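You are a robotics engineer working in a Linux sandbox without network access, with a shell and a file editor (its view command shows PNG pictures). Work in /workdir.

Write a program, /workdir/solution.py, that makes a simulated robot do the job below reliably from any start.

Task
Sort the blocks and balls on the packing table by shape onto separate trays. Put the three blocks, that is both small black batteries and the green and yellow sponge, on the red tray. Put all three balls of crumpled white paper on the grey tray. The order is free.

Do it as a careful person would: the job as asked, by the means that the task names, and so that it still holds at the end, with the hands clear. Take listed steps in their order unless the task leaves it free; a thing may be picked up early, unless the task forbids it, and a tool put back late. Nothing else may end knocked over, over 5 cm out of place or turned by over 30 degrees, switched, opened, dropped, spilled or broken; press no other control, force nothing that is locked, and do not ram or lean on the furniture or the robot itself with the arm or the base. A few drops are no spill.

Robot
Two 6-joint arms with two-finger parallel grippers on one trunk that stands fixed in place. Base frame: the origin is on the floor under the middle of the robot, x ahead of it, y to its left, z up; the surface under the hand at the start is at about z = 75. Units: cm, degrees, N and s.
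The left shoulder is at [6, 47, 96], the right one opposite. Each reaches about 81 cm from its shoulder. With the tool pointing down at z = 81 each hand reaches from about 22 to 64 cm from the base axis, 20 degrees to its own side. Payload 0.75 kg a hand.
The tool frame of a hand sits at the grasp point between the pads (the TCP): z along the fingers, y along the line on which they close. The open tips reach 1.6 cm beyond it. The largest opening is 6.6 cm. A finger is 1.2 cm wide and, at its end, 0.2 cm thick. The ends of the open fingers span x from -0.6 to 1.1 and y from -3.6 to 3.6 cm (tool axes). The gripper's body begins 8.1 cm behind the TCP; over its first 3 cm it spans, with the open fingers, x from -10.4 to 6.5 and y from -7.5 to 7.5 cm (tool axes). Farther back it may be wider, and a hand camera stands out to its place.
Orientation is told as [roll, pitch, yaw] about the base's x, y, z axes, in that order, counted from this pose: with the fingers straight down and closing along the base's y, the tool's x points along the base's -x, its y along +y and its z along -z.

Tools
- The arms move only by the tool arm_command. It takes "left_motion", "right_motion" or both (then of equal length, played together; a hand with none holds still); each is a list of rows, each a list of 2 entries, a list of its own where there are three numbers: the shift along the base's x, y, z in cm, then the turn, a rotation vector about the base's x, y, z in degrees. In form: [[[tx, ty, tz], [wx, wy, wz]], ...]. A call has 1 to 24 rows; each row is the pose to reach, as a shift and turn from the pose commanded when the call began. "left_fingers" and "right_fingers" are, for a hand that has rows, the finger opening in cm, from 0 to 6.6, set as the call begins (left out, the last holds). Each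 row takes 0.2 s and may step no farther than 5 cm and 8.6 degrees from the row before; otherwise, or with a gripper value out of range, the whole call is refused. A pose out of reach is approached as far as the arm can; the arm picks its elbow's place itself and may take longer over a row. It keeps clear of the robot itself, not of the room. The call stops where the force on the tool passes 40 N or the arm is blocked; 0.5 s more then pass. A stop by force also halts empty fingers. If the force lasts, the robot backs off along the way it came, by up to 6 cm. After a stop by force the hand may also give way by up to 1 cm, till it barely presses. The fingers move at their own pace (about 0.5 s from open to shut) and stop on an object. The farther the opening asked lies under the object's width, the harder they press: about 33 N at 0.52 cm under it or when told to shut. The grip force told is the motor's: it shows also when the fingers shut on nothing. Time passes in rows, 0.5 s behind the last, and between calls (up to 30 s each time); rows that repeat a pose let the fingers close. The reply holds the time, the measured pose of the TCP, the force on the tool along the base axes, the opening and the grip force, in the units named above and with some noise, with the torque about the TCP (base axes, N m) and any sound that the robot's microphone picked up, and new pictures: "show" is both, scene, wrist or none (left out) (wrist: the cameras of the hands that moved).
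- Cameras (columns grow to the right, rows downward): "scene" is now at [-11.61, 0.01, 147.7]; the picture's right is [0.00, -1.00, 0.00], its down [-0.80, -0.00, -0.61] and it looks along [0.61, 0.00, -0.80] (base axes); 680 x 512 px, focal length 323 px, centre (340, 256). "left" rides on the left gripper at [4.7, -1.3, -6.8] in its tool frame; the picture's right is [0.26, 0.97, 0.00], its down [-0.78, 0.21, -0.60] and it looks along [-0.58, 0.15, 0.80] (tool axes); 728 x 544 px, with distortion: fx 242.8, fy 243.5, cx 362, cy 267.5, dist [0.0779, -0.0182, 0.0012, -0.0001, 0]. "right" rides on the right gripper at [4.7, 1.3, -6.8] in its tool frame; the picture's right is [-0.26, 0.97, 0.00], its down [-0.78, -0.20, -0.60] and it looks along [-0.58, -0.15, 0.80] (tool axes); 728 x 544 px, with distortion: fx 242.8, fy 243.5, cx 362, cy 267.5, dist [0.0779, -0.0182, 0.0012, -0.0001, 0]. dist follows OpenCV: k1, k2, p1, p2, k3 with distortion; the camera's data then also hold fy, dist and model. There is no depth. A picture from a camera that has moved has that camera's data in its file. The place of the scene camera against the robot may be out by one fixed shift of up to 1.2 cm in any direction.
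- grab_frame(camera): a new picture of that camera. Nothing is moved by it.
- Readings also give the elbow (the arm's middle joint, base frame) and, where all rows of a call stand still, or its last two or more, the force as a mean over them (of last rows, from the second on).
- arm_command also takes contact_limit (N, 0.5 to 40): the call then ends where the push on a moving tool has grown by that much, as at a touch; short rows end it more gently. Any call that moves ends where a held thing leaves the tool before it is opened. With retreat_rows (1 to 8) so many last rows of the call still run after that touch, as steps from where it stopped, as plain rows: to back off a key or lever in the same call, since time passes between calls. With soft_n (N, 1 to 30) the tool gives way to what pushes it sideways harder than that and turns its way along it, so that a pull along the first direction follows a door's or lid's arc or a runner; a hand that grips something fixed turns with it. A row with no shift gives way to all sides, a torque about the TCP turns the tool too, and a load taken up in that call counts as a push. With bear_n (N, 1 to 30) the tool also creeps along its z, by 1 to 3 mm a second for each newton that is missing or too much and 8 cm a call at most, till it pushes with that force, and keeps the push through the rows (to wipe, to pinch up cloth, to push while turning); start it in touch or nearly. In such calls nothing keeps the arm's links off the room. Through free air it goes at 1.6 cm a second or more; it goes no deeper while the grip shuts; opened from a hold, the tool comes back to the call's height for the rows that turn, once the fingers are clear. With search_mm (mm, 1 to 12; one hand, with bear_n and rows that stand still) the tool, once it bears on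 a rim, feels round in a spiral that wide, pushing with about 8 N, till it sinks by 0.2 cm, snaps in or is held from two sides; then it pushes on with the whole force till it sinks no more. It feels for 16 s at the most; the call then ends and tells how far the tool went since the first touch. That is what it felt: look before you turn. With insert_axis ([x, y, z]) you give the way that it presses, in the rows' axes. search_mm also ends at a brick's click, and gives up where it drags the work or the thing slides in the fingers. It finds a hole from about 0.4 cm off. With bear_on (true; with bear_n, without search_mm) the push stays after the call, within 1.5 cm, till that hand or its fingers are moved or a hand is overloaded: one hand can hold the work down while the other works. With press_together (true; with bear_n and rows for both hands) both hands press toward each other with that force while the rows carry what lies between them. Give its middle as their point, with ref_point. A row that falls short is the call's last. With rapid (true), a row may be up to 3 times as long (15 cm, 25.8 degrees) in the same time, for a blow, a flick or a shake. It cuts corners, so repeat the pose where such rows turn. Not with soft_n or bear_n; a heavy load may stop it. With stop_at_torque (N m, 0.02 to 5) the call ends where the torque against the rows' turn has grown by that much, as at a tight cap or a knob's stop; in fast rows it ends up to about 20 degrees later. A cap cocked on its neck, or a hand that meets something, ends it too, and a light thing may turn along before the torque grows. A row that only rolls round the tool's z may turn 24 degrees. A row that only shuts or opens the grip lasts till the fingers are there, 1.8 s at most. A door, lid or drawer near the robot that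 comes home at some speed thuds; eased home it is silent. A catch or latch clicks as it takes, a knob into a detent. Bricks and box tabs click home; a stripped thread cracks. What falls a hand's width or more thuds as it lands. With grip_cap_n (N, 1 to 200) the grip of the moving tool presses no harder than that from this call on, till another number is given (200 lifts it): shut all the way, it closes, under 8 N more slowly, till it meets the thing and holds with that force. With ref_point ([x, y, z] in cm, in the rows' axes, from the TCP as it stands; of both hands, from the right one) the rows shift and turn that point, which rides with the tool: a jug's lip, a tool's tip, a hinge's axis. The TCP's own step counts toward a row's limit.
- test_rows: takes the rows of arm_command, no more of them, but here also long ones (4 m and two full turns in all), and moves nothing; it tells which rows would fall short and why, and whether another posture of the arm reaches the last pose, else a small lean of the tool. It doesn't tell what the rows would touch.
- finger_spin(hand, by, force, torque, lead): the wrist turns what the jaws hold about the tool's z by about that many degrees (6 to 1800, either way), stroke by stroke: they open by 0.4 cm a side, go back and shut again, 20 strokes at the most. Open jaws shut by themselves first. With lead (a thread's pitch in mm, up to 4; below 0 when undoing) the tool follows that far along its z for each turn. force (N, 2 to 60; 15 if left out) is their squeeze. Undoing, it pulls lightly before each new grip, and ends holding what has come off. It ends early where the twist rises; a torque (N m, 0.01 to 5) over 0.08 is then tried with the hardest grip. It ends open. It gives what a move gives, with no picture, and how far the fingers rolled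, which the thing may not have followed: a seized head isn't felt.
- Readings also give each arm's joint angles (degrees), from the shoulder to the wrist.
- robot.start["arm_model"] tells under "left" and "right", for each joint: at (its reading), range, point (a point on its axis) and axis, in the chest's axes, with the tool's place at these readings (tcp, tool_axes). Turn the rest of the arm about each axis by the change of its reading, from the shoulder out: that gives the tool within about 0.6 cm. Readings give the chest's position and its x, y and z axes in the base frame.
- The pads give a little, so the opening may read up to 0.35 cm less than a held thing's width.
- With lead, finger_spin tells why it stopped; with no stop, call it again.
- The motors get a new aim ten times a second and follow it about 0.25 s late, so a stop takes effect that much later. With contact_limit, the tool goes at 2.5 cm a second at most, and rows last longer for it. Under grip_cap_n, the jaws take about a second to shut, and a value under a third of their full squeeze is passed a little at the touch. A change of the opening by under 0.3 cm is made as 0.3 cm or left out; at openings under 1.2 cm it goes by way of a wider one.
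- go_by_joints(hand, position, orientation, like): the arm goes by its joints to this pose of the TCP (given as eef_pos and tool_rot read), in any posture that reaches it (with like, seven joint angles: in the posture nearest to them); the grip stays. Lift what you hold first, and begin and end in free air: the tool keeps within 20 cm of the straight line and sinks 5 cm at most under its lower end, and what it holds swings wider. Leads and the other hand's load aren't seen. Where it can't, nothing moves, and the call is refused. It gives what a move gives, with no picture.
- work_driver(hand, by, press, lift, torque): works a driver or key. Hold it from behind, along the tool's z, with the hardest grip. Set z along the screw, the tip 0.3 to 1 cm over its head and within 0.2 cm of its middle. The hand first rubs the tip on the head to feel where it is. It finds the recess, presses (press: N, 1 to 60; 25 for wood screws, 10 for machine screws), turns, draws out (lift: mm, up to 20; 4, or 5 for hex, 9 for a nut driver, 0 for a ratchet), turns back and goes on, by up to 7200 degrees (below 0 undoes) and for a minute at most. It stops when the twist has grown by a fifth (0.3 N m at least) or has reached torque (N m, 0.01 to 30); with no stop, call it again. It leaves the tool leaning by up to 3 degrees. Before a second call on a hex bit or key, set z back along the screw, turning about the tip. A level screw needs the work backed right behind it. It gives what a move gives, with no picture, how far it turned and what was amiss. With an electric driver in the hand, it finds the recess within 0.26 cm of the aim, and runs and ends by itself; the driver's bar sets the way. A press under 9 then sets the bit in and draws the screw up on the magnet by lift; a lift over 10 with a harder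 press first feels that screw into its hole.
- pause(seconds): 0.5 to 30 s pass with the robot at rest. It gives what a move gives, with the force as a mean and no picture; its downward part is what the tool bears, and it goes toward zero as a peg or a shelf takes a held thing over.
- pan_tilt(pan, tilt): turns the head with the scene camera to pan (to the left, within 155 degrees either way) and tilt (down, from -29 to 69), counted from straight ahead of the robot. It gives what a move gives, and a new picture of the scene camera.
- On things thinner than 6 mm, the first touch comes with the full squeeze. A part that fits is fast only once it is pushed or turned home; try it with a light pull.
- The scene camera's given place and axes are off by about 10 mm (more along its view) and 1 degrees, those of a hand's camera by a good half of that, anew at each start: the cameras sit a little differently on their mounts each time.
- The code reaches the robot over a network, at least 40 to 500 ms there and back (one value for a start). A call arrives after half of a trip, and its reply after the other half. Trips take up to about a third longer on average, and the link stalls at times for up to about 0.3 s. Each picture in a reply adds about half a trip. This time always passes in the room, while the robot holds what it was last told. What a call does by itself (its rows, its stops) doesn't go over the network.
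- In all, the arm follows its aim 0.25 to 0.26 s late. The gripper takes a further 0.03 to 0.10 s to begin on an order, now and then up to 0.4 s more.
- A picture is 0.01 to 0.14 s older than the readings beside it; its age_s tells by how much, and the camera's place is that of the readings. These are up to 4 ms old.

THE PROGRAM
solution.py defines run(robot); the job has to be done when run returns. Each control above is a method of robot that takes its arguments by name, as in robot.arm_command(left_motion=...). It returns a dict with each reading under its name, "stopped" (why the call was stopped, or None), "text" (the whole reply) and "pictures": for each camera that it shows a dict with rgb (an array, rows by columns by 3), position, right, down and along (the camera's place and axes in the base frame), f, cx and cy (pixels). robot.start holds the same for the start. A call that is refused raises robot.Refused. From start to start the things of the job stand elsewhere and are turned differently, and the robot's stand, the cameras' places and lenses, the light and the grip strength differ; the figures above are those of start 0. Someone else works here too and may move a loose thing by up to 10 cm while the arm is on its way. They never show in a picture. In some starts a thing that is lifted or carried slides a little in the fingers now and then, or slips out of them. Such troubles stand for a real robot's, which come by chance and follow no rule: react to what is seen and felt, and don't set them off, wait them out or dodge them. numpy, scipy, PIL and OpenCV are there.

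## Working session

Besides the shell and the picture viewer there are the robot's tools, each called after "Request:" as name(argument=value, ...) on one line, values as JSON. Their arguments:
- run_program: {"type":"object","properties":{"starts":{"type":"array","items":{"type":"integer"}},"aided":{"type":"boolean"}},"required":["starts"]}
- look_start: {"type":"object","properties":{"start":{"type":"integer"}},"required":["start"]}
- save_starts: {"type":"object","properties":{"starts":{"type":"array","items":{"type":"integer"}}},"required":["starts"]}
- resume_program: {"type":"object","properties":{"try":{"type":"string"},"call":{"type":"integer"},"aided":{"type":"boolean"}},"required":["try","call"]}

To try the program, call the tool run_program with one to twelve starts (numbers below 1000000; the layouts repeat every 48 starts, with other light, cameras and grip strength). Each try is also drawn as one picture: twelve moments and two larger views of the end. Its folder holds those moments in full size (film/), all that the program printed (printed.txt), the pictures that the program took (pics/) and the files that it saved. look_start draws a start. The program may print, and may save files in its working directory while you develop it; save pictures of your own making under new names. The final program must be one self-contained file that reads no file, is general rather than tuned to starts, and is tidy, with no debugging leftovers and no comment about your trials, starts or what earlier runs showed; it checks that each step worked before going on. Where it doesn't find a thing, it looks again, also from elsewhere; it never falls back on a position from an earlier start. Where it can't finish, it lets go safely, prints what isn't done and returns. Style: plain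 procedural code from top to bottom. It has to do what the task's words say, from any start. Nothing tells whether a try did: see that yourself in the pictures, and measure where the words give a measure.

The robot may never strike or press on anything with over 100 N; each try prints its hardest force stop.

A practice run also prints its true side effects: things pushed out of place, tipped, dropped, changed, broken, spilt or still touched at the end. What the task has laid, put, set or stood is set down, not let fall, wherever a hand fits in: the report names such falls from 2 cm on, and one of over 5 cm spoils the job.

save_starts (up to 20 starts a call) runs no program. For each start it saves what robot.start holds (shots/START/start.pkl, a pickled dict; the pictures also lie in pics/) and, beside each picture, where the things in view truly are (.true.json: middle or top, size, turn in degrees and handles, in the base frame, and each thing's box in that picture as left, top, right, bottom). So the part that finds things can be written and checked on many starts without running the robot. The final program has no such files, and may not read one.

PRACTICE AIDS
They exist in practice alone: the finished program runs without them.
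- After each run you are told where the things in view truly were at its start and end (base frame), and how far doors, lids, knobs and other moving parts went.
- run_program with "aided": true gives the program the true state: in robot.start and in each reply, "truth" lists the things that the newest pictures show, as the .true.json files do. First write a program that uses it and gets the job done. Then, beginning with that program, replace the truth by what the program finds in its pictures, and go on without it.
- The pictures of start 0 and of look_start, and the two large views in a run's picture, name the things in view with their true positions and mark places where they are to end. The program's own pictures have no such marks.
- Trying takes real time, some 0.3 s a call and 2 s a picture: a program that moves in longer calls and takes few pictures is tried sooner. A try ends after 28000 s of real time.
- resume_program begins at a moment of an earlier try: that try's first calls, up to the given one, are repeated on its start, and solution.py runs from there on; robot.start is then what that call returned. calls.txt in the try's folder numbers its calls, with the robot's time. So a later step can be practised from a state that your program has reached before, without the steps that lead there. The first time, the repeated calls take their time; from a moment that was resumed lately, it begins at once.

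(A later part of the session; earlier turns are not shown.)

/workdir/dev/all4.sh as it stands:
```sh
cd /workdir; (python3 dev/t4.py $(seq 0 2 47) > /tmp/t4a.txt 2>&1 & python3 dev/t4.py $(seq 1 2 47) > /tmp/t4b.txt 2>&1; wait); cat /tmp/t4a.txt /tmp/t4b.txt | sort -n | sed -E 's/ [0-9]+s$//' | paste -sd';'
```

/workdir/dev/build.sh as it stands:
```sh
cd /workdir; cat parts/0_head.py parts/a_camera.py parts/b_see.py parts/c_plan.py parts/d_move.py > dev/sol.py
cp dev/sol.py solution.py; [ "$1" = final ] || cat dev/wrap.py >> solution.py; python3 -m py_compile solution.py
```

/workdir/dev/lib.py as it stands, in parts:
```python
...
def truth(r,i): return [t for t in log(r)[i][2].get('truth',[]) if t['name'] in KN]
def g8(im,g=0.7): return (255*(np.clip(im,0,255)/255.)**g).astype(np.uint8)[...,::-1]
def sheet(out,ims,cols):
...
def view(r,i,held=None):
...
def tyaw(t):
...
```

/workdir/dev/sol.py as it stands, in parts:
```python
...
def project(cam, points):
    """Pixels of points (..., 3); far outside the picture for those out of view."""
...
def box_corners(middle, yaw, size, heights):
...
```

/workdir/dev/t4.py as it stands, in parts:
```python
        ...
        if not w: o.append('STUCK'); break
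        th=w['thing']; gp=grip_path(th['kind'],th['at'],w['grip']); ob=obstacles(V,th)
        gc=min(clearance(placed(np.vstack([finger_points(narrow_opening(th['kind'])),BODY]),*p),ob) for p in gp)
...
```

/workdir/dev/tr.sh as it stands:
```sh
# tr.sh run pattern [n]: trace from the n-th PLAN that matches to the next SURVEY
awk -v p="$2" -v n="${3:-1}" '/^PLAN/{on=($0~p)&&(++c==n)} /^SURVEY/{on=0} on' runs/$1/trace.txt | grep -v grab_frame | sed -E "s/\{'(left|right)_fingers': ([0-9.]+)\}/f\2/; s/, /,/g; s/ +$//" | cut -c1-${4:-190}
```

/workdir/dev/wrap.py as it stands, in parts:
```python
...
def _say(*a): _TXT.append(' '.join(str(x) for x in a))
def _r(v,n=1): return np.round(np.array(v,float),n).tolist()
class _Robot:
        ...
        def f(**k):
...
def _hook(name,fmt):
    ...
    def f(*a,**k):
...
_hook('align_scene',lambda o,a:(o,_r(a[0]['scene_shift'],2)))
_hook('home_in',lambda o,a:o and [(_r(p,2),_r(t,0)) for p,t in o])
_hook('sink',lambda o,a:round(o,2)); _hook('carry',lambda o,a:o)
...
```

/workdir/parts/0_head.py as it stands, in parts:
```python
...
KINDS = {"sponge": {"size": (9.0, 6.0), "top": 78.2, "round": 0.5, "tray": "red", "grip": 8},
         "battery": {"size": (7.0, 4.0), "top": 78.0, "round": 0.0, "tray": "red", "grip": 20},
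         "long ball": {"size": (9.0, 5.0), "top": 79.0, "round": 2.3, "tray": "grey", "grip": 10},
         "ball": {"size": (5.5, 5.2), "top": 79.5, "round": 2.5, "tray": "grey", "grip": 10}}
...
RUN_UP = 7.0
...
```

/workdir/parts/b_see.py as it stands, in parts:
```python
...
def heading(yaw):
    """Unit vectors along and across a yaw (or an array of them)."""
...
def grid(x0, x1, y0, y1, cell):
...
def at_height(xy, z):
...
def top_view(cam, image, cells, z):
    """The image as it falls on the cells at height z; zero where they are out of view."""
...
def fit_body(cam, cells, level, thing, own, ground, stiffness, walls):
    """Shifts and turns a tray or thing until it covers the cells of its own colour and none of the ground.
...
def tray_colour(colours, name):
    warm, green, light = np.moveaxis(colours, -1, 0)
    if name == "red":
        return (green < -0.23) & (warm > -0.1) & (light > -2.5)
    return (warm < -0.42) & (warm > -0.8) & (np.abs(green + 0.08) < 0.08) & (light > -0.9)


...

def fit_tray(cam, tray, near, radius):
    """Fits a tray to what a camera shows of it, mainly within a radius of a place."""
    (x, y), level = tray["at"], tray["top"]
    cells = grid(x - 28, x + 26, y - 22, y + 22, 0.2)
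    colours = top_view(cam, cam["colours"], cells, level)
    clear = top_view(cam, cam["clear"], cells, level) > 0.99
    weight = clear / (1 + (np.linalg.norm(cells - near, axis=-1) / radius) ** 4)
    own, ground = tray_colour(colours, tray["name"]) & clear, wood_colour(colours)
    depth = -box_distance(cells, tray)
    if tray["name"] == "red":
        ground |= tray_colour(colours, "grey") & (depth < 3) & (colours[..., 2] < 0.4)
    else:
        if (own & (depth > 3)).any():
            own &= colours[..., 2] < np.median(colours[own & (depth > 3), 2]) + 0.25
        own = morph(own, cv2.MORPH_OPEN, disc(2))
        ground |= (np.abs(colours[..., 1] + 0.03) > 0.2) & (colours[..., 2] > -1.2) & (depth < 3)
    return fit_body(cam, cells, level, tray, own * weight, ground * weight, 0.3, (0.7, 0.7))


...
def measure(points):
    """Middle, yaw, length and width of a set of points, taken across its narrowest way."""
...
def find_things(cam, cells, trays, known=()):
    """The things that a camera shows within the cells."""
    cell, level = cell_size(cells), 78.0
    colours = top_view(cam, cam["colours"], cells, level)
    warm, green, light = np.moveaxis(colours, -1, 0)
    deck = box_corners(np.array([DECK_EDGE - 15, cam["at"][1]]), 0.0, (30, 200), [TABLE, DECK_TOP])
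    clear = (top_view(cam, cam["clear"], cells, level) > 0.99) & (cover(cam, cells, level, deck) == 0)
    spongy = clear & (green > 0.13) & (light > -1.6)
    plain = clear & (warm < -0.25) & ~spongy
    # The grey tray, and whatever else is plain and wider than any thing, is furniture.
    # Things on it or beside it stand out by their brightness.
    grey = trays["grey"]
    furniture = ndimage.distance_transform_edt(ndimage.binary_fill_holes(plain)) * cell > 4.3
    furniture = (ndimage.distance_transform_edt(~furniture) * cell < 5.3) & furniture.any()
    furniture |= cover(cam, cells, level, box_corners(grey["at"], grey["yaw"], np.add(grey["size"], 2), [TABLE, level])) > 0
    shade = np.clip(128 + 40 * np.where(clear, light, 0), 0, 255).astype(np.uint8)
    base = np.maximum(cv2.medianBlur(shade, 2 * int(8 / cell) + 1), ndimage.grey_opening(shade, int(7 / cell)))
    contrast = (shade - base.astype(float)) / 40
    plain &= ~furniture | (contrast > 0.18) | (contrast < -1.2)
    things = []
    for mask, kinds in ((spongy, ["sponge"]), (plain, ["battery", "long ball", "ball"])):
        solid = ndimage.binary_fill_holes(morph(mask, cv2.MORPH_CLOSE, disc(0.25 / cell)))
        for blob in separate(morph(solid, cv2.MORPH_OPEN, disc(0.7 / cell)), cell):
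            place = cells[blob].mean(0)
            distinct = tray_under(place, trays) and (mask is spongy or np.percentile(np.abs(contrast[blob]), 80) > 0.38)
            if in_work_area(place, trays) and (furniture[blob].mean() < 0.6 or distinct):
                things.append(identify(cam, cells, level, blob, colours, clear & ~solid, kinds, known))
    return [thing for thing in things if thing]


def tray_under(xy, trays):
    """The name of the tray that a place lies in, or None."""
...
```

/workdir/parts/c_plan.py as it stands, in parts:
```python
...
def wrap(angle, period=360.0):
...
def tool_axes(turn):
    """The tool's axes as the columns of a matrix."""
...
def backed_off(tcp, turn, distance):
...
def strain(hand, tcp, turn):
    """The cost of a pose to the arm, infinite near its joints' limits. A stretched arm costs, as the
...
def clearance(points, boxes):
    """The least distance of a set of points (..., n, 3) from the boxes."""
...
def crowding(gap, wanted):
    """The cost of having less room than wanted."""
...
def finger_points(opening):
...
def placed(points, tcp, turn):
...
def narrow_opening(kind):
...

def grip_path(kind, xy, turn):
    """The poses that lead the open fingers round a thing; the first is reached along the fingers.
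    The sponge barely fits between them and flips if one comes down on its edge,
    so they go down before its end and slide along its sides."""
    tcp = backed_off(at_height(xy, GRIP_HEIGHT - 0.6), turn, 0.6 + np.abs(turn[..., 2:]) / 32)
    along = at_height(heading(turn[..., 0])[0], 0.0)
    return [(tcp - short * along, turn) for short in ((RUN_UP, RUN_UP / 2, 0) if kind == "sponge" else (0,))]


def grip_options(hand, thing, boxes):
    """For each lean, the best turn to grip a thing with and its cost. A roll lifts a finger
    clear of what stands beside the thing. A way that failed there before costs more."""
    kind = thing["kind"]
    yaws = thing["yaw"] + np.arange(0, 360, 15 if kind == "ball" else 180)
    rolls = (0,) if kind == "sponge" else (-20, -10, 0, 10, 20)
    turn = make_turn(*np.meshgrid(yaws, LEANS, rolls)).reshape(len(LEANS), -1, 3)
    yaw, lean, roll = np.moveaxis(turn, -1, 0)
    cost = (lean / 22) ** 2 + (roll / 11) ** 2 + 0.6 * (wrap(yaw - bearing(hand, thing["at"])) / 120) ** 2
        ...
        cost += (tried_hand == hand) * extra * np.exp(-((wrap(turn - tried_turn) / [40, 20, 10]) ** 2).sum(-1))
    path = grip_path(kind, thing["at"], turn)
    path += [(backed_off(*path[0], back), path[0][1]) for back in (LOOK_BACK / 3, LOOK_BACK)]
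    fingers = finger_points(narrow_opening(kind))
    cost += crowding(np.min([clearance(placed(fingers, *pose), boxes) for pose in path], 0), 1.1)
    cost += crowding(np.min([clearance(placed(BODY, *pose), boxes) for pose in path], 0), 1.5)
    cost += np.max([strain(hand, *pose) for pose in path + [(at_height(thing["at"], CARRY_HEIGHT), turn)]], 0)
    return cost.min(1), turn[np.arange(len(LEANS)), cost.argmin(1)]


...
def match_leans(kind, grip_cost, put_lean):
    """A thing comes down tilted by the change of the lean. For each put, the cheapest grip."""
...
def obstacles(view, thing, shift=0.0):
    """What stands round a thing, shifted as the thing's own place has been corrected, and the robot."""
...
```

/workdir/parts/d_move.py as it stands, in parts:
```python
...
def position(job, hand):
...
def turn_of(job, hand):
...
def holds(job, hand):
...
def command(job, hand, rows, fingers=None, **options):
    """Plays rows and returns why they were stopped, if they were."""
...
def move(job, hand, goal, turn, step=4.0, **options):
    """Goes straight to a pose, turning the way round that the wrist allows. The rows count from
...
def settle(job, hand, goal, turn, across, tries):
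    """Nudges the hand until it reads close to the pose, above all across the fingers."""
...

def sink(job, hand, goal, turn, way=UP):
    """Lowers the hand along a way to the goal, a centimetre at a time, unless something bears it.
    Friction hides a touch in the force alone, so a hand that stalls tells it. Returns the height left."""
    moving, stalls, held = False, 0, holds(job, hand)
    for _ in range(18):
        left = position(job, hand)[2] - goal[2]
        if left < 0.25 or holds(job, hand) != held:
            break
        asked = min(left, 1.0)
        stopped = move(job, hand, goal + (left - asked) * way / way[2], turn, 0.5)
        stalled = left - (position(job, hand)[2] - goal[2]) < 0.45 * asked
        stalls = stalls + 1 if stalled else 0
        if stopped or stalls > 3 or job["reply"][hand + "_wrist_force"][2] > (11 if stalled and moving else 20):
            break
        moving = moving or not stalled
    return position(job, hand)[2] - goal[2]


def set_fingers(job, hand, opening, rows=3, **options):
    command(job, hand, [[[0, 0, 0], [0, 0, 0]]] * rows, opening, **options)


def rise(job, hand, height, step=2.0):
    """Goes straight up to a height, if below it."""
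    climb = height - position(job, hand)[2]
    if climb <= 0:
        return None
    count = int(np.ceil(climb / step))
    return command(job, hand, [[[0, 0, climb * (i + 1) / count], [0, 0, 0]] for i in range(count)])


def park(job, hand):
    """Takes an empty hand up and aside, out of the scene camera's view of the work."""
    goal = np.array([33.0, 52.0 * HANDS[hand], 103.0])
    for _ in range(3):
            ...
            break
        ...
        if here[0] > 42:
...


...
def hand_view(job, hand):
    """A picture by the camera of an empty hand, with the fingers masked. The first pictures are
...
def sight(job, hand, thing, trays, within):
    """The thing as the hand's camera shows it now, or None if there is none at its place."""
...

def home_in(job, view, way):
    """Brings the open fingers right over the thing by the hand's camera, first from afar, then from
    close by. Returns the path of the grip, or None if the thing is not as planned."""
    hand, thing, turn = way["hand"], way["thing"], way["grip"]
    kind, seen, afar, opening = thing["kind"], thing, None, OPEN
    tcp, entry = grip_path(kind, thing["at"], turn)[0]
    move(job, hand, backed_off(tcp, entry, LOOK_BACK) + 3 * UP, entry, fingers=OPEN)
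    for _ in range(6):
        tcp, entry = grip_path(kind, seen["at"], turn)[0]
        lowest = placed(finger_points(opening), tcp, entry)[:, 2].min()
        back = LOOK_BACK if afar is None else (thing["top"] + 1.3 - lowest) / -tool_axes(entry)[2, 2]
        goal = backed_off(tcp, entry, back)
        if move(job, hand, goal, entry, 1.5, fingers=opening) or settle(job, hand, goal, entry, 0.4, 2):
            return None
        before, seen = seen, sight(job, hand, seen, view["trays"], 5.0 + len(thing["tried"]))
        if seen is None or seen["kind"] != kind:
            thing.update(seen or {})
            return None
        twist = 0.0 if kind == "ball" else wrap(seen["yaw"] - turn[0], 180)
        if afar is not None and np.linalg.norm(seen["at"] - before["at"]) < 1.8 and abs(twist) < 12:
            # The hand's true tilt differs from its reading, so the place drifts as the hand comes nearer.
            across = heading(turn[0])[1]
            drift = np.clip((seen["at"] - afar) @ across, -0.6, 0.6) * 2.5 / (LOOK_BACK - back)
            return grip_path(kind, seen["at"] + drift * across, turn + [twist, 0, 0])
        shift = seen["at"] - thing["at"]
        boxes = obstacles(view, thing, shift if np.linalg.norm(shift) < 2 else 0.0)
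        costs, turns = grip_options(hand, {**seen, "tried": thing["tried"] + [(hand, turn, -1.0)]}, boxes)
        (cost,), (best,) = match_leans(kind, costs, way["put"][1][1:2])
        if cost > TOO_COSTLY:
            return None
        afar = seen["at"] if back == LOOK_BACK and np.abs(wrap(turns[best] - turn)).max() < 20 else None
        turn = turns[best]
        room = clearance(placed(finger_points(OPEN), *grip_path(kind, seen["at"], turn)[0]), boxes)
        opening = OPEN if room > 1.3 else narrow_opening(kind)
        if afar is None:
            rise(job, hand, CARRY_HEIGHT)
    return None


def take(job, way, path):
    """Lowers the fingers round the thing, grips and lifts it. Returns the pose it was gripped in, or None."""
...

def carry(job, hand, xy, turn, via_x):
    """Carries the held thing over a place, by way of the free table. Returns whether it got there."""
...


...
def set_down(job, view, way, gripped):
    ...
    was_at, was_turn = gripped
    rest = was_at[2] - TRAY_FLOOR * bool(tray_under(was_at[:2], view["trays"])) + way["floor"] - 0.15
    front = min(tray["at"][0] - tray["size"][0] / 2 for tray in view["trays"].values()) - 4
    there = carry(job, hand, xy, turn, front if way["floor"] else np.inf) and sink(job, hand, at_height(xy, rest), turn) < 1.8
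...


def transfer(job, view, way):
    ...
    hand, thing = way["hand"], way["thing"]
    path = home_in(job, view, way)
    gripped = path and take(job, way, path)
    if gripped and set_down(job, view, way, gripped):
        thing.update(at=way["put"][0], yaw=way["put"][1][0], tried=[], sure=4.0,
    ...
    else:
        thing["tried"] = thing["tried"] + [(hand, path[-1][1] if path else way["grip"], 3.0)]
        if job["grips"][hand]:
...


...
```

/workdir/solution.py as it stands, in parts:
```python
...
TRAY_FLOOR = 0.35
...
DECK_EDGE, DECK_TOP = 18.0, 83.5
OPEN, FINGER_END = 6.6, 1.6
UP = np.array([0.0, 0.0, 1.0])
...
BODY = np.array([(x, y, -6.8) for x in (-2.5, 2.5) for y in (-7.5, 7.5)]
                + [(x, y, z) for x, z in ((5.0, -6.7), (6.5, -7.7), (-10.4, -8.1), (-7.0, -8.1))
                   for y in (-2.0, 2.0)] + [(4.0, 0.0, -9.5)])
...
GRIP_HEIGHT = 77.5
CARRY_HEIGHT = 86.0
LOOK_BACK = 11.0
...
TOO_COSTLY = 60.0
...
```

```bash
cd /workdir && cp -r parts old2 && python3 - <<'E'
import re
def sub(f,a,b):
    s=open(f).read(); assert s.count(a)==1,(f,a,s.count(a)); open(f,'w').write(s.replace(a,b))
C='parts/c_plan.py'; D='parts/d_move.py'; B='parts/b_see.py'
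s=open(C).read()
i=s.index('def grip_path'); j=s.index('def grip_options')
s=s[:i]+'''def grip_point(xy, turn):
    """Where the TCP goes to grip a thing, with the lower fingertip just clear of the table."""
    return backed_off(at_height(xy, GRIP_HEIGHT - 0.6), turn, 0.6 + np.abs(turn[..., 2:]) / 32)


def run_up(xy, turn):
    """The sponge barely fits between the fingers and flips if one comes down on its edge, so they go down
    before its end and slide along its sides. This is the way to that end: the near one, if the deck leaves room."""
    back = -RUN_UP * at_height(heading(turn[..., 0])[0], 0.0)
    return np.where(xy[0] + back[..., :1] > DECK_EDGE + 6.5, back, -back)


'''+s[j:]
open(C,'w').write(s)
sub(C,'''    path = grip_path(kind, thing["at"], turn)
    path += [(backed_off(*path[0], back), path[0][1]) for back in (LOOK_BACK / 3, LOOK_BACK)]
    fingers = finger_points(narrow_opening(kind))
    cost += crowding(np.min([clearance(placed(fingers, *pose), boxes) for pose in path], 0), 1.1)
    cost += crowding(np.min([clearance(placed(BODY, *pose), boxes) for pose in path], 0), 1.5)
    cost += np.max([strain(hand, *pose) for pose in path + [(at_height(thing["at"], CARRY_HEIGHT), turn)]], 0)
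''','''    path = [backed_off(grip_point(thing["at"], turn), turn, back) for back in (0, LOOK_BACK / 3, LOOK_BACK)]
    if kind == "sponge":
        path += [path[0] + share * run_up(thing["at"], turn) for share in (0.33, 0.67, 1)]
    fingers = finger_points(narrow_opening(kind))
    cost += crowding(np.min([clearance(placed(fingers, tcp, turn), boxes) for tcp in path], 0), 1.1)
    cost += crowding(np.min([clearance(placed(BODY, tcp, turn), boxes) for tcp in path], 0), 1.5)
    cost += np.max([strain(hand, tcp, turn) for tcp in path + [at_height(thing["at"], CARRY_HEIGHT)]], 0)
''')
sub(B,'''def fit_tray(''','''def sponge_colour(colours):
    return (colours[..., 1] > 0.13) & (colours[..., 2] > -1.6)


def fit_sponge(cam, sponge):
    """Follows the sponge from where it was last seen; a part of it is enough."""
    (x, y), level = sponge["at"], sponge["top"]
    cells = grid(x - 10, x + 10, y - 10, y + 10, 0.06)
    clear = top_view(cam, cam["clear"], cells, level) > 0.99
    own = sponge_colour(top_view(cam, cam["colours"], cells, level))
    return fit_body(cam, cells, level, sponge, clear & own, clear & ~own, 0.05, (1, 1))


def fit_tray(''')
sub(B,'''    spongy = clear & (green > 0.13) & (light > -1.6)
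''','''    spongy = clear & sponge_colour(colours)
''')
sub(B,'''    warm, green, light = np.moveaxis(colours, -1, 0)
    deck =''','''    warm, _, light = np.moveaxis(colours, -1, 0)
    deck =''')
s=open(D).read()
i=s.index('def sink('); j=s.index('def set_fingers')
s=s[:i]+'''def sink(job, hand, goal, turn, way=UP):
    """Lowers the hand along a way to the goal, a centimetre at a time, unless something bears it.
    Friction hides a touch in the force alone, so a hand that stalls tells it. Returns the height left."""
    moving, stalls, held = False, 0, holds(job, hand)
    for _ in range(18):
        left = position(job, hand)[2] - goal[2]
        if left < 0.3 or holds(job, hand) != held:
            break
        asked = min(left, 1.0)
        stopped = move(job, hand, goal + (left - asked) * way / way[2], turn, 0.5)
        stalled = left - (position(job, hand)[2] - goal[2]) < 0.45 * asked
        stalls = stalls + 1 if stalled else 0
        borne = job["reply"][hand + "_wrist_force"][2] > (11 if stalled and moving else 20)
        if stopped or borne or stalls > (0 if moving and left < 1.0 else 3):
            break
        moving = moving or not stalled
    return position(job, hand)[2] - goal[2]


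'''+s[j:]
i=s.index('def rise('); j=s.index('def park')
s=s[:i]+'''def rise(job, hand, height, step=2.0):
    """Goes straight up to a height, if below it. The first centimetres of a command only undo the friction."""
    held = holds(job, hand)
    for _ in range(3):
        climb = height - position(job, hand)[2]
        count = int(np.ceil(climb / step))
        if climb < 1 or holds(job, hand) != held:
            break
        command(job, hand, [[[0, 0, climb * (i + 1) / count], [0, 0, 0]] for i in range(count)])


'''+s[j:]
i=s.index('def home_in('); j=s.index('def carry(')
s=s[:i]+'''def home_in(job, view, way):
    """Brings the open fingers right over the thing by the hand's camera, first from afar, then from close by.
    Returns the thing as seen and the turn to grip it with, or None if the thing is not as planned."""
    hand, thing, turn = way["hand"], way["thing"], way["grip"]
    kind, seen, afar, opening = thing["kind"], thing, None, OPEN
    move(job, hand, backed_off(grip_point(thing["at"], turn), turn, LOOK_BACK) + 3 * UP, turn, fingers=OPEN)
    for _ in range(6):
        tcp = grip_point(seen["at"], turn)
        lowest = placed(finger_points(opening), tcp, turn)[:, 2].min()
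        back = LOOK_BACK if afar is None else (thing["top"] + 1.3 - lowest) / -tool_axes(turn)[2, 2]
        goal = backed_off(tcp, turn, back)
        if move(job, hand, goal, turn, 1.5, fingers=opening) or settle(job, hand, goal, turn, 0.4, 2):
            return None
        before, seen = seen, sight(job, hand, seen, view["trays"], 5.0 + len(thing["tried"]))
        if seen is None or seen["kind"] != kind:
            thing.update(seen or {})
            return None
        twist = 0.0 if kind == "ball" else wrap(seen["yaw"] - turn[0], 180)
        if afar is not None and np.linalg.norm(seen["at"] - before["at"]) < 1.8 and abs(twist) < 12:
            # The hand's true tilt differs from its reading, so the place drifts as the hand comes nearer.
            across = heading(turn[0])[1]
            drift = np.clip((seen["at"] - afar) @ across, -0.6, 0.6) * 2.5 / (LOOK_BACK - back)
            return {**seen, "at": seen["at"] + drift * across}, turn + [twist, 0, 0]
        shift = seen["at"] - thing["at"]
        boxes = obstacles(view, thing, shift if np.linalg.norm(shift) < 2 else 0.0)
        costs, turns = grip_options(hand, {**seen, "tried": thing["tried"] + [(hand, turn, -1.0)]}, boxes)
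        (cost,), (best,) = match_leans(kind, costs, way["put"][1][1:2])
        if cost > TOO_COSTLY:
            return None
        afar = seen["at"] if back == LOOK_BACK and np.abs(wrap(turns[best] - turn)).max() < 20 else None
        turn = turns[best]
        room = clearance(placed(finger_points(OPEN), grip_point(seen["at"], turn), turn), boxes)
        opening = OPEN if room > 1.3 else narrow_opening(kind)
        if afar is None:
            rise(job, hand, CARRY_HEIGHT)
    return None


def come_down(job, hand, thing, turn):
    """Lowers the open fingers round a thing. Returns whether they got down."""
    tcp, slant = grip_point(thing["at"], turn), -tool_axes(turn)[:, 2]
    settle(job, hand, tcp + slant * (position(job, hand)[2] - 0.3 - tcp[2]) / slant[2], turn, 0.25, 4)
    return sink(job, hand, tcp, turn, slant) < 0.9


def slide_in(job, hand, sponge, turn):
    """Slides the open fingers along the sponge from its end, a step for each picture. Where one pushes
    the sponge instead, they back off and aim a little to that side. Returns whether they got round it."""
    end = run_up(sponge["at"], turn)
    entry = grip_point(sponge["at"], turn) + end
    if move(job, hand, at_height(entry[:2], position(job, hand)[2]), turn, 1.5) or sink(job, hand, entry, turn) > 0.9:
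        return False
    aim, inside = 0.0, False
    for _ in range(24):
        before, sponge = sponge, fit_sponge(hand_view(job, hand), sponge)
        if sponge["clash"] > 0.4 * sponge["covered"]:
            return False
        turn = turn + [wrap(sponge["yaw"] - turn[0], 180), 0, 0]
        along, across = (at_height(axis, 0.0) for axis in heading(turn[0]))
        inward, middle = -np.sign(along @ end) * along, grip_point(sponge["at"], turn)
        offset = middle - position(job, hand)
        ahead, aside, askew = offset @ inward, offset @ across, wrap(turn[0] - turn_of(job, hand)[0])
        _say("SLIDE", _r([ahead, aside, askew, aim], 2), _r([sponge["covered"], sponge["clash"]]), _true(job, hand))
        if ahead < 0.8:
            return True
        lined_up = abs(aside + aim) < 0.15 and abs(askew) < 3
        if ahead < 4.0 or lined_up:
            goal = middle - max(ahead - (1.2 if ahead > 4.0 else 2.0), 0) * inward
        else:
            goal = middle - max(min(ahead, RUN_UP) - 0.3, RUN_UP - 0.8) * inward
        if move(job, hand, goal + aim * across, turn, 0.6):
            return False
    return False


def take(job, hand, thing, turn):
    """Gets the fingers round the thing, grips and lifts it. Returns the pose it was gripped in, or None."""
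    if not (slide_in if thing["kind"] == "sponge" else come_down)(job, hand, thing, turn):
        return None
    set_fingers(job, hand, 0.0, 6, grip_cap_n=thing["grip"])
    gripped = position(job, hand), turn_of(job, hand)
    if holds(job, hand):
        rise(job, hand, CARRY_HEIGHT, 1.5)
    return gripped if holds(job, hand) else None


'''+s[j:]
open(D,'w').write(s)
sub(D,'''    rest = was_at[2] - TRAY_FLOOR * bool(tray_under(was_at[:2], view["trays"])) + way["floor"] - 0.15
''','''    rest = max(was_at[2] - TRAY_FLOOR * bool(tray_under(was_at[:2], view["trays"])), GRIP_HEIGHT) + way["floor"] + 0.1
''')
sub(D,'''    path = home_in(job, view, way)
    gripped = path and take(job, way, path)
''','''    found = home_in(job, view, way)
    gripped = found and take(job, hand, *found)
''')
sub(D,'''path[-1][1] if path else way["grip"]''','''found[1] if found else way["grip"]''')
sub('dev/wrap.py','''_hook('home_in',lambda o,a:o and [(_r(p,2),_r(t,0)) for p,t in o])''','''_hook('home_in',lambda o,a:o and (_r(o[0]['at'],2),_r(o[1],0)))
def _true(job,hand):
    t=[t for t in _LOG[-1][2].get('truth',[]) if t['name']=='sponge']
    return t and (t[0]['centre'],round(measure(np.array(t[0]['corners'])[:,:2])[1]),t[0]['top_z'])''')
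sub('dev/t4.py','''gp=grip_path(th['kind'],th['at'],w['grip'])''','''gp=[(grip_point(th['at'],w['grip'])+k*(th['kind']=='sponge')*run_up(th['at'],w['grip']),w['grip']) for k in (0,.5,1)]''')
E
cat > dev/x2.py <<'E'

_plan=plan
def plan(view):
    s=[t for t in view['todo'] if t['kind']=='sponge']
    return _plan({**view,'todo':s,'fixed':view['fixed']+[t for t in view['todo'] if t['kind']!='sponge']}) if s else None
ROUNDS=3
E
sh dev/build.sh; cat dev/x2.py >> solution.py; SP=1 sh dev/all4.sh
```

```text
0 spoR 26,0>32 c8 f4.1 g2.3;2 spoR 22,0>28 c4 f1.7 g2.1;4 spoR 26,0>32 c7 f1.6 g2.3;5 spoR 26,0>32 c7 f1.9 g1.9;9 spoR 2,0>2 c2 f0.8 g2.5;10 spoR 26,0>32 c7 f1.1 g2.3;13 spoR 22,0>28 c5 f1.7 g2.1;14 spoR 12,0>4 c11 f0.1 g2.2;15 spoR 28,0>34 c11 f5.8 g1.8;20 spoR 22,0>28 c4 f3.2 g2.1;25 spoR 26,0>32 c7 f5.5 g2.3;26 spoR 22,0>28 c4 f3.2 g2.1;30 spoR 14,0>28 c8 f4.8 g2.1;31 spoR 22,0>28 c4 f4.4 g2.1;38 spoR 24,0>30 c9 f6.7 g1.3;44 spoR 24,0>30 c5 f6.4 g2.1;45 spoR 26,0>32 c5 f2.2 g2.3;46 spoR 20,0>28 c4 f1.3 g2.1;47 spoR 24,0>30 c5 f3.5 g2.1
```

Request:
run_program(starts=[2,4,5,12], aided=true)

```text
start 2: the program ran to its end; ended at 118 s after 61 calls; force stops 0; side effects: none; picture: runs/016_start2/film.png
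truly, at the start (base frame, cm): printer battery middle [25.5, -15.3, 76.5], turned -175.0 degrees; red tray top [60.0, -5.0, 75.3], turned -90.0 degrees; printer battery middle [32.6, 9.0, 76.5], turned -63.0 degrees; sponge middle [26.5, -31.1, 76.6]; crumpled wrapper middle [30.5, 19.3, 77.0], turned -99.0 degrees; grey tray top [58.0, 16.5, 75.4], turned -90.0 degrees; paper ball middle [25.2, -2.9, 77.2], turned -121.0 degrees; paper ball middle [37.0, 29.1, 77.2], turned -17.0 degrees; green pass sticker middle [50.0, 30.1, 75.1], turned -90.0 degrees; green pass sticker middle [55.0, 30.5, 75.1], turned -80.0 degrees; sticker sheet middle [55.0, 30.5, 75.0], turned -86.0 degrees; parcel scale tare button middle [48.8, 44.0, 76.9], slid to -0.0 (shut 0.0, open 0.2); grey tray middle [58.0, 16.5, 76.5], turned -90.0 degrees; green pass sticker middle [60.0, 30.8, 75.1], turned -70.0 degrees; mailer box left flap middle [60.7, -20.4, 80.8], turned to 180.1 degrees (shut 0.0, open 180.0); red tray middle [60.0, -5.0, 77.5], turned -90.0 degrees
truly, at the end (base frame, cm): printer battery middle [25.5, -15.3, 76.5], turned -175.0 degrees; red tray top [60.0, -5.0, 75.3], turned -90.0 degrees; printer battery middle [32.6, 9.0, 76.5], turned -63.0 degrees; sponge middle [26.5, -31.1, 76.6]; crumpled wrapper middle [30.5, 19.3, 77.0], turned -99.0 degrees; grey tray top [58.0, 16.5, 75.4], turned -90.0 degrees; paper ball middle [25.2, -2.9, 77.2], turned -121.0 degrees; paper ball middle [37.0, 29.1, 77.2], turned -17.0 degrees; mailer box right flap middle [61.7, -47.4, 82.6], turned to 152.0 degrees (shut 0.0, open 180.0); parcel scale middle [59.5, 51.5, 75.9], turned -90.0 degrees; green pass sticker middle [50.0, 30.1, 75.1], turned -90.0 degrees; long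 wrapped lamp middle [61.8, -41.2, 77.4], turned -88.0 degrees; long wrapped lamp middle [61.1, -36.5, 77.4], turned -88.0 degrees; short wrapped lamp middle [59.3, -32.3, 77.4], turned -88.0 degrees; green pass sticker middle [55.0, 30.5, 75.1], turned -80.0 degrees; mailer box middle [60.9, -34.2, 78.0], turned -88.0 degrees
truly, parts that move: parcel scale tare button slides from 0 (shut) to 2 (open) mm: -0 at the start, -0 to -0 on the way, -0 at the end; mailer box left flap turns from 0 (shut) to 180 (open) degrees: 180.1 at the start, 180.1 to 180.1 on the way, 180.1 at the end; mailer box right flap turns from 0 (shut) to 180 (open) degrees: 152 at the start, 152 to 152 on the way, 152 at the end
Not done: the red tray lacks 3 of its 3 things; the grey tray lacks 3 of its 3 things

start 4: the program ran to its end; ended at 107 s after 66 calls; force stops 0; side effects: none; picture: runs/016_start4/film.png
truly, at the start (base frame, cm): printer battery middle [33.8, -16.2, 76.5], turned 10.0 degrees; red tray top [65.0, 0.0, 75.3], turned -90.0 degrees; printer battery middle [40.9, 8.3, 76.5], turned -11.0 degrees; sponge middle [39.7, -31.2, 76.6]; crumpled wrapper middle [46.5, 24.8, 77.0], turned -94.0 degrees; grey tray top [63.0, 21.5, 75.4], turned -90.0 degrees; paper ball middle [28.8, 3.3, 77.2], turned -174.0 degrees; paper ball middle [43.5, 46.2, 77.2], turned -78.0 degrees; mailer box left flap middle [65.7, -15.4, 80.8], turned to 180.1 degrees (shut 0.0, open 180.0); green pass sticker middle [55.0, 35.1, 75.1], turned -90.0 degrees; red tray middle [65.0, 0.0, 77.5], turned -90.0 degrees; grey tray middle [63.0, 21.5, 76.5], turned -90.0 degrees; green pass sticker middle [60.0, 35.5, 75.1], turned -80.0 degrees; sticker sheet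 middle [60.0, 35.5, 75.0], turned -86.0 degrees; long wrapped lamp middle [65.6, -22.3, 77.4], turned -89.0 degrees; short wrapped lamp middle [64.3, -27.3, 77.4], turned -88.0 degrees
truly, at the end (base frame, cm): printer battery middle [33.8, -16.2, 76.5], turned 10.0 degrees; red tray top [65.0, 0.0, 75.3], turned -90.0 degrees; printer battery middle [40.9, 8.3, 76.5], turned -11.0 degrees; sponge middle [39.7, -31.2, 76.6]; crumpled wrapper middle [46.5, 24.8, 77.0], turned -94.0 degrees; grey tray top [63.0, 21.5, 75.4], turned -90.0 degrees; paper ball middle [28.8, 3.3, 77.2], turned -174.0 degrees; paper ball middle [43.5, 46.2, 77.2], turned -78.0 degrees; mailer box right flap middle [66.7, -42.4, 82.6], turned to 152.0 degrees (shut 0.0, open 180.0); green pass sticker middle [55.0, 35.1, 75.1], turned -90.0 degrees; parcel scale middle [64.5, 56.5, 75.9], turned -90.0 degrees; green pass sticker middle [60.0, 35.5, 75.1], turned -80.0 degrees; sticker sheet middle [60.0, 35.5, 75.0], turned -86.0 degrees; blue bin middle [69.9, -63.2, 81.5], turned -96.0 degrees
truly, parts that move: mailer box left flap turns from 0 (shut) to 180 (open) degrees: 180.1 at the start, 180.1 to 180.1 on the way, 180.1 at the end; mailer box right flap turns from 0 (shut) to 180 (open) degrees: 152 at the start, 152 to 152 on the way, 152 at the end; parcel scale tare button slides from 0 (shut) to 2 (open) mm: -0 at the start, -0 to -0 on the way, -0 at the end
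Not done: the red tray lacks 3 of its 3 things; the grey tray lacks 3 of its 3 things

start 5: the program ran to its end; ended at 99 s after 63 calls; force stops 0; side effects: none; picture: runs/016_start5/film.png
truly, at the start (base frame, cm): printer battery middle [28.1, -17.7, 76.5], turned 13.0 degrees; red tray top [64.3, -6.7, 75.3], turned -93.0 degrees; printer battery middle [27.6, 5.6, 76.5], turned -34.0 degrees; sponge middle [35.9, -31.1, 76.6]; crumpled wrapper middle [23.9, 20.0, 77.0], turned -66.0 degrees; grey tray top [58.0, 16.5, 75.4], turned -90.0 degrees; paper ball middle [38.4, -4.0, 77.2], turned -89.0 degrees; paper ball middle [40.3, 25.8, 77.2], turned 162.0 degrees; mailer box left flap middle [60.7, -20.4, 80.8], turned to 180.1 degrees (shut 0.0, open 180.0); green pass sticker middle [50.0, 30.1, 75.1], turned -90.0 degrees; grey tray middle [58.0, 16.5, 76.5], turned -90.0 degrees; green pass sticker middle [55.0, 30.5, 75.1], turned -80.0 degrees; sticker sheet middle [55.0, 30.5, 75.0], turned -86.0 degrees; red tray middle [64.3, -6.7, 77.5], turned -93.0 degrees; long wrapped lamp middle [60.6, -27.3, 77.4], turned -89.0 degrees; short wrapped lamp middle [59.3, -32.3, 77.4], turned -88.0 degrees
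truly, at the end (base frame, cm): printer battery middle [28.1, -17.7, 76.5], turned 13.0 degrees; red tray top [64.3, -6.7, 75.3], turned -93.0 degrees; printer battery middle [27.6, 5.6, 76.5], turned -34.0 degrees; sponge middle [35.9, -31.1, 76.6]; crumpled wrapper middle [23.9, 20.0, 77.0], turned -66.0 degrees; grey tray top [58.0, 16.5, 75.4], turned -90.0 degrees; paper ball middle [38.4, -4.0, 77.2], turned -89.0 degrees; paper ball middle [40.3, 25.8, 77.2], turned 162.0 degrees; mailer box right flap middle [61.7, -47.4, 82.6], turned to 152.0 degrees (shut 0.0, open 180.0); parcel scale middle [59.5, 51.5, 75.9], turned -90.0 degrees; green pass sticker middle [50.0, 30.1, 75.1], turned -90.0 degrees; long wrapped lamp middle [61.8, -41.2, 77.4], turned -88.0 degrees; long wrapped lamp middle [61.1, -36.5, 77.4], turned -88.0 degrees; short wrapped lamp middle [59.3, -32.3, 77.4], turned -88.0 degrees; green pass sticker middle [55.0, 30.5, 75.1], turned -80.0 degrees; sticker sheet middle [55.0, 30.5, 75.0], turned -86.0 degrees
truly, parts that move: mailer box left flap turns from 0 (shut) to 180 (open) degrees: 180.1 at the start, 180.1 to 180.1 on the way, 180.1 at the end; mailer box right flap turns from 0 (shut) to 180 (open) degrees: 152 at the start, 152 to 152 on the way, 152 at the end
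Not done: the red tray lacks 3 of its 3 things; the grey tray lacks 3 of its 3 things

start 12: the program ran to its end; ended at 107 s after 76 calls; force stops 0; side effects: none; picture: runs/016_start12/film.png
truly, at the start (base frame, cm): printer battery middle [24.3, -12.1, 76.5], turned 49.0 degrees; red tray top [55.0, -5.0, 75.3], turned -90.0 degrees; printer battery middle [27.3, 12.4, 76.5], turned 71.0 degrees; sponge middle [27.5, -28.2, 76.6]; crumpled wrapper middle [33.9, 25.1, 76.8], turned 67.0 degrees; grey tray top [53.0, 16.5, 75.4], turned -90.0 degrees; paper ball middle [29.7, 3.0, 77.2], turned 8.0 degrees; paper ball middle [28.1, 33.5, 77.2], turned -40.0 degrees; red tray middle [55.0, -5.0, 77.5], turned -90.0 degrees; mailer box left flap middle [55.7, -20.4, 80.8], turned to 180.1 degrees (shut 0.0, open 180.0); grey tray middle [53.0, 16.5, 76.5], turned -90.0 degrees; long wrapped lamp middle [55.6, -27.3, 77.4], turned -89.0 degrees; green pass sticker middle [45.0, 30.1, 75.1], turned -90.0 degrees; short wrapped lamp middle [54.3, -32.3, 77.4], turned -88.0 degrees; green pass sticker middle [50.0, 30.5, 75.1], turned -80.0 degrees; sticker sheet middle [50.0, 30.5, 75.0], turned -86.0 degrees
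truly, at the end (base frame, cm): printer battery middle [24.3, -12.1, 76.5], turned 49.0 degrees; red tray top [55.0, -5.0, 75.3], turned -90.0 degrees; printer battery middle [27.3, 12.4, 76.5], turned 71.0 degrees; sponge middle [26.4, -28.9, 76.6]; crumpled wrapper middle [33.9, 25.1, 76.8], turned 67.0 degrees; grey tray top [53.0, 16.5, 75.4], turned -90.0 degrees; paper ball middle [29.7, 3.0, 77.2], turned 8.0 degrees; paper ball middle [28.1, 33.5, 77.2], turned -40.0 degrees; mailer box right flap middle [56.7, -47.4, 82.6], turned to 152.0 degrees (shut 0.0, open 180.0); parcel scale middle [54.5, 51.5, 75.9], turned -90.0 degrees; long wrapped lamp middle [56.8, -41.2, 77.4], turned -88.0 degrees; green pass sticker middle [45.0, 30.1, 75.1], turned -90.0 degrees; long wrapped lamp middle [56.1, -36.5, 77.4], turned -88.0 degrees; short wrapped lamp middle [54.3, -32.3, 77.4], turned -88.0 degrees; blue bin middle [59.9, -68.2, 81.5], turned -96.0 degrees; green pass sticker middle [50.0, 30.5, 75.1], turned -80.0 degrees
truly, parts that move: mailer box left flap turns from 0 (shut) to 180 (open) degrees: 180.1 at the start, 180.1 to 180.1 on the way, 180.1 at the end; parcel scale tare button slides from 0 (shut) to 2 (open) mm: -0 at the start, -0 to -0 on the way, -0 at the end; mailer box right flap turns from 0 (shut) to 180 (open) degrees: 152 at the start, 152 to 152 on the way, 152 at the end
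Not done: the red tray lacks 3 of its 3 things; the grey tray lacks 3 of its 3 things
```

```bash
cd /workdir && sh dev/tr.sh 016_start2 sponge 1 170;  sh dev/tr.sh 016_start12 sponge 1 170; for s in 4 5; do grep -E "^(SLIDE|SINK|HOME|TAKE)" runs/016_start$s/trace.txt; done
```

```text
PLAN sponge[26.46,-31.3]y-79 s4.0 v0.99 c72/5 right via=None cost 0.7 grip [101.0,10.0,0.0] put [50.8,-8.5] [16.0,10.0,0.0]
  #19 r 15 [-6.1,19.0,-11.8] f6.6 -> [26.96,-33.26,92.71] [101.0,12.0,-0.0] F [2.0,-0.0,7.0] w 6.59 0.0
  #20 r 3 [-0.1,-0.0,-4.4] f6.6 -> [26.84,-33.21,88.22] [102.0,10.0,0.0] F [3.0,0.0,7.0] w 6.59 0.1
FIT_MOUNT [0.27,-0.46,0.34,0.2,0.63,-0.39]
SIGHT sponge[26.3,-30.89]y-86 s4.0 v1.00 c59/8
  #22 r 5 [-0.5,1.9,-7.1] f6.6 -> [26.47,-31.26,81.11] [94.0,6.0,0.0] F [4.0,2.0,7.0] w 6.59 0.0
FIT_MOUNT [0.27,-0.44,0.36,0.19,0.73,-0.35]
SIGHT sponge[26.4,-30.99]y-86 s4.0 v1.00 c57/7
HOME_IN ([26.44,-30.98],[94.0,6.0,0.0])
  #24 r 5 [0.4,-6.8,0.0]  -> [26.48,-38.08,80.55] [94.0,6.0,1.0] F [10.0,5.0,-4.0] w 6.59 0.1
  #25 r 3 [0.4,0.0,-1.0]  -> [27.24,-37.95,80.15] [93.0,6.0,-1.0] F [4.0,3.0,8.0] w 6.59 0.2
  #26 r 3 [-0.4,-0.1,-1.0]  -> [26.86,-38.14,79.14] [93.0,6.0,0.0] F [4.0,-0.0,6.0] w 6.59 0.0
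  #27 r 3 [0.0,0.1,-1.0]  -> [26.87,-37.98,78.1] [93.0,6.0,-0.0] F [5.0,1.0,7.0] w 6.59 0.1
  #28 r 2 [0.0,-0.1,-0.6]  -> [26.87,-37.99,77.52] [94.0,6.0,-0.0] F [4.0,3.0,7.0] w 6.59 0.1
SINK 0.02
TAKE None
  #30 r 6 [0.0,0.0,10.5]  -> [26.12,-38.29,87.1] [94.0,6.0,2.0] F [-1.0,1.0,-11.0] w 6.59 0.1
  #31 r 14 [6.9,-13.7,15.9] f6.6 -> [33.42,-51.56,103.37] [0.0,-1.0,-1.0] F [-11.0,2.0,-8.0] w 6.59 0.0
PLAN sponge[26.6,-28.38]y51 s4.0 v0.99 c67/6 right via=None cost 0.0 grip [51.0,0.0,0.0] put [45.0,-7.8] [45.0,0.0,0.0]
  #16 r 8 [-6.2,23.5,-10.5] f6.6 -> [26.39,-28.92,92.24] [51.0,1.0,-0.0] F [-8.0,-7.0,-1.0] w 6.6 0.1
  #17 r 3 [0.2,0.5,-3.7] f6.6 -> [27.0,-27.93,88.81] [51.0,1.0,0.0] F [1.0,0.0,6.0] w 6.6 0.0
  #18 r 1 [-0.4,-0.4,-0.3]  -> [26.67,-28.24,88.45] [52.0,0.0,0.0] F [0.0,1.0,3.0] w 6.6 0.1
FIT_MOUNT [0.25,0.03,0.33,0.07,0.25,-0.25]
SIGHT sponge[27.6,-28.91]y55 s4.0 v0.99 c53/8
  #20 r 5 [0.9,-0.7,-7.4] f6.6 -> [27.4,-28.89,81.18] [55.0,-0.0,-0.0] F [1.0,1.0,5.0] w 6.6 0.2
FIT_MOUNT [0.29,0.08,0.3,0.07,0.34,-0.28]
SIGHT sponge[27.54,-28.7]y52 s4.0 v0.99 c54/8
HOME_IN ([27.49,-28.67],[52.0,0.0,0.0])
  #22 r 5 [4.4,5.7,0.0]  -> [31.53,-23.7,80.76] [52.0,-0.0,0.0] F [-8.0,-8.0,2.0] w 6.6 0.0
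  #23 r 3 [0.3,0.5,-1.0]  -> [31.75,-23.15,79.82] [52.0,-1.0,0.0] F [-7.0,-7.0,4.0] w 6.6 0.0
  #24 r 3 [0.1,-0.0,-1.0]  -> [32.11,-22.7,78.97] [52.0,1.0,0.0] F [0.0,1.0,6.0] w 6.6 0.0
  #25 r 3 [-0.3,-0.5,-1.0]  -> [31.87,-23.18,78.03] [52.0,0.0,-0.0] F [2.0,2.0,6.0] w 6.6 0.1
  #26 r 2 [-0.1,0.0,-0.5]  -> [31.73,-23.27,77.45] [52.0,-0.0,-0.0] F [-0.0,-0.0,6.0] w 6.6 0.0
SINK -0.05
SLIDE [6.35,0.12,2.81,0.0] [22.5,6.8] ([27.5,-28.2,76.6],52,78.2)
  #28 r 3 [-0.8,-0.9,0.0]  -> [30.66,-24.38,76.61] [55.0,-1.0,0.0] F [7.0,8.0,-7.0] w 6.6 0.1
SLIDE [4.96,-0.11,-1.82,0.0] [27.2,6.1] ([27.5,-28.2,76.6],52,78.2)
  #30 r 3 [-0.6,-1.0,0.9]  -> [29.95,-25.41,77.43] [53.0,-1.0,-0.0] F [9.0,8.0,-7.0] w 6.6 0.0
SLIDE [4.54,-0.14,-5.13,0.0] [30.4,7.7] ([26.7,-28.6,76.6],46,78.2)
  #32 r 3 [1.2,1.1,0.1]  -> [31.27,-24.28,78.21] [48.0,2.0,-0.0] F [-8.0,-7.0,4.0] w 6.6 0.0
SLIDE [6.08,0.11,0.17,0.0] [24.5,8.9] ([26.7,-28.6,76.6],47,78.2)
  #34 r 3 [-0.9,-0.8,-0.7]  -> [30.75,-24.72,77.79] [48.0,0.0,0.0] F [1.0,2.0,6.0] w 6.6 0.0
SLIDE [5.45,0.01,0.25,0.0] [27.4,10.8] ([26.7,-28.6,76.6],47,78.2)
  #36 r 3 [-0.8,-0.9,-0.3]  -> [29.72,-25.71,77.11] [48.0,-1.0,0.0] F [5.0,5.0,0.0] w 6.6 0.1
SLIDE [4.4,-0.05,-1.33,0.0] [30.7,8.2] ([26.5,-28.6,76.6],46,78.2)
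  #38 r 3 [-0.8,-0.9,0.4]  -> [28.7,-26.89,76.97] [47.0,-1.0,0.0] F [8.0,7.0,-8.0] w 6.6 0.0
SLIDE [3.0,-0.02,-1.06,0.0] [37.8,7.2] ([26.5,-28.6,76.6],46,78.2)
  #40 r 4 [-1.4,-1.5,0.5]  -> [27.35,-28.33,77.61] [46.0,-0.0,0.0] F [7.0,8.0,-8.0] w 6.6 0.1
TAKE None
  #42 r 6 [0.0,0.0,10.4]  -> [27.31,-28.32,87.79] [46.0,-0.0,0.0] F [0.0,2.0,-10.0] w 6.6 0.0
  #43 r 8 [5.7,-23.7,15.2] f6.6 -> [33.22,-51.53,103.6] [-0.0,1.0,-0.0] F [-9.0,1.0,-6.0] w 6.6 0.0
HOME_IN ([39.27, -30.78], [-50.0, 24.0, 0.0])
SINK 0.12
TAKE None
HOME_IN ([40.04, -31.67], [129.0, 26.0, 0.0])
SINK 0.14
TAKE None
HOME_IN ([39.76, -31.06], [-51.0, -4.0, 0.0])
SINK -0.08
TAKE None
HOME_IN ([35.19, -31.05], [-24.0, 14.0, 0.0])
SINK -0.1
TAKE None
HOME_IN ([35.55, -30.8], [157.0, 14.0, 0.0])
SINK -0.28
TAKE None
HOME_IN ([35.23, -31.11], [-24.0, 16.0, 0.0])
SINK 0.0
TAKE None
```

```bash
cd /workdir && cat > dev/v5.py <<'E'
exec(open('/workdir/dev/lib.py').read())
ims=[]
for a in sys.argv[2:]:
    r,i=a.split(':'); i=int(i); cam=view(r,i); t=[t for t in truth(r,i) if t['name']=='sponge'][0]
    sp=dict(kind='sponge',at=np.array(t['centre'][:2]),yaw=tyaw(t),**KINDS['sponge']); f=fit_sponge(cam,sp)
    im=g8(cam['rgb']).copy(); own=sponge_colour(cam['colours'])
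    for m,c in ((own,(0,0,255)),(cam['clear'],(255,255,0))): cv2.drawContours(im,cv2.findContours(m.astype(np.uint8),cv2.RETR_LIST,cv2.CHAIN_APPROX_NONE)[0],-1,c,1)
    P=project(cam,box_corners(f['at'],f['yaw'],f['size'],[75,78.2]))
    for p in P: cv2.circle(im,tuple(int(v) for v in p),3,(255,0,255),-1)
    print(a,f['at']-sp['at'],wrap(f['yaw']-sp['yaw'],180),f['covered'],f['clash']); ims.append(im)
sheet('/tmp/a.png',ims,int(sys.argv[1]))
E
python3 dev/v5.py 2 016_start2:29 016_start12:27 016_start12:29 016_start12:41
```

```text
016_start2:29 [ 0.86 -7.33] -6.541263694809899 22.47551599660855 19.999772056021435
016_start12:27 [ 0.42 -0.2 ] 2.691796984407148 22.180886680624003 6.691992482280128
016_start12:29 [ 0.2  -0.25] 1.0757831001047578 26.75206769496443 6.051983738880516
016_start12:41 [ 0.14 -0.62] -0.8131427648727083 41.36285700286625 16.973382282428865
```

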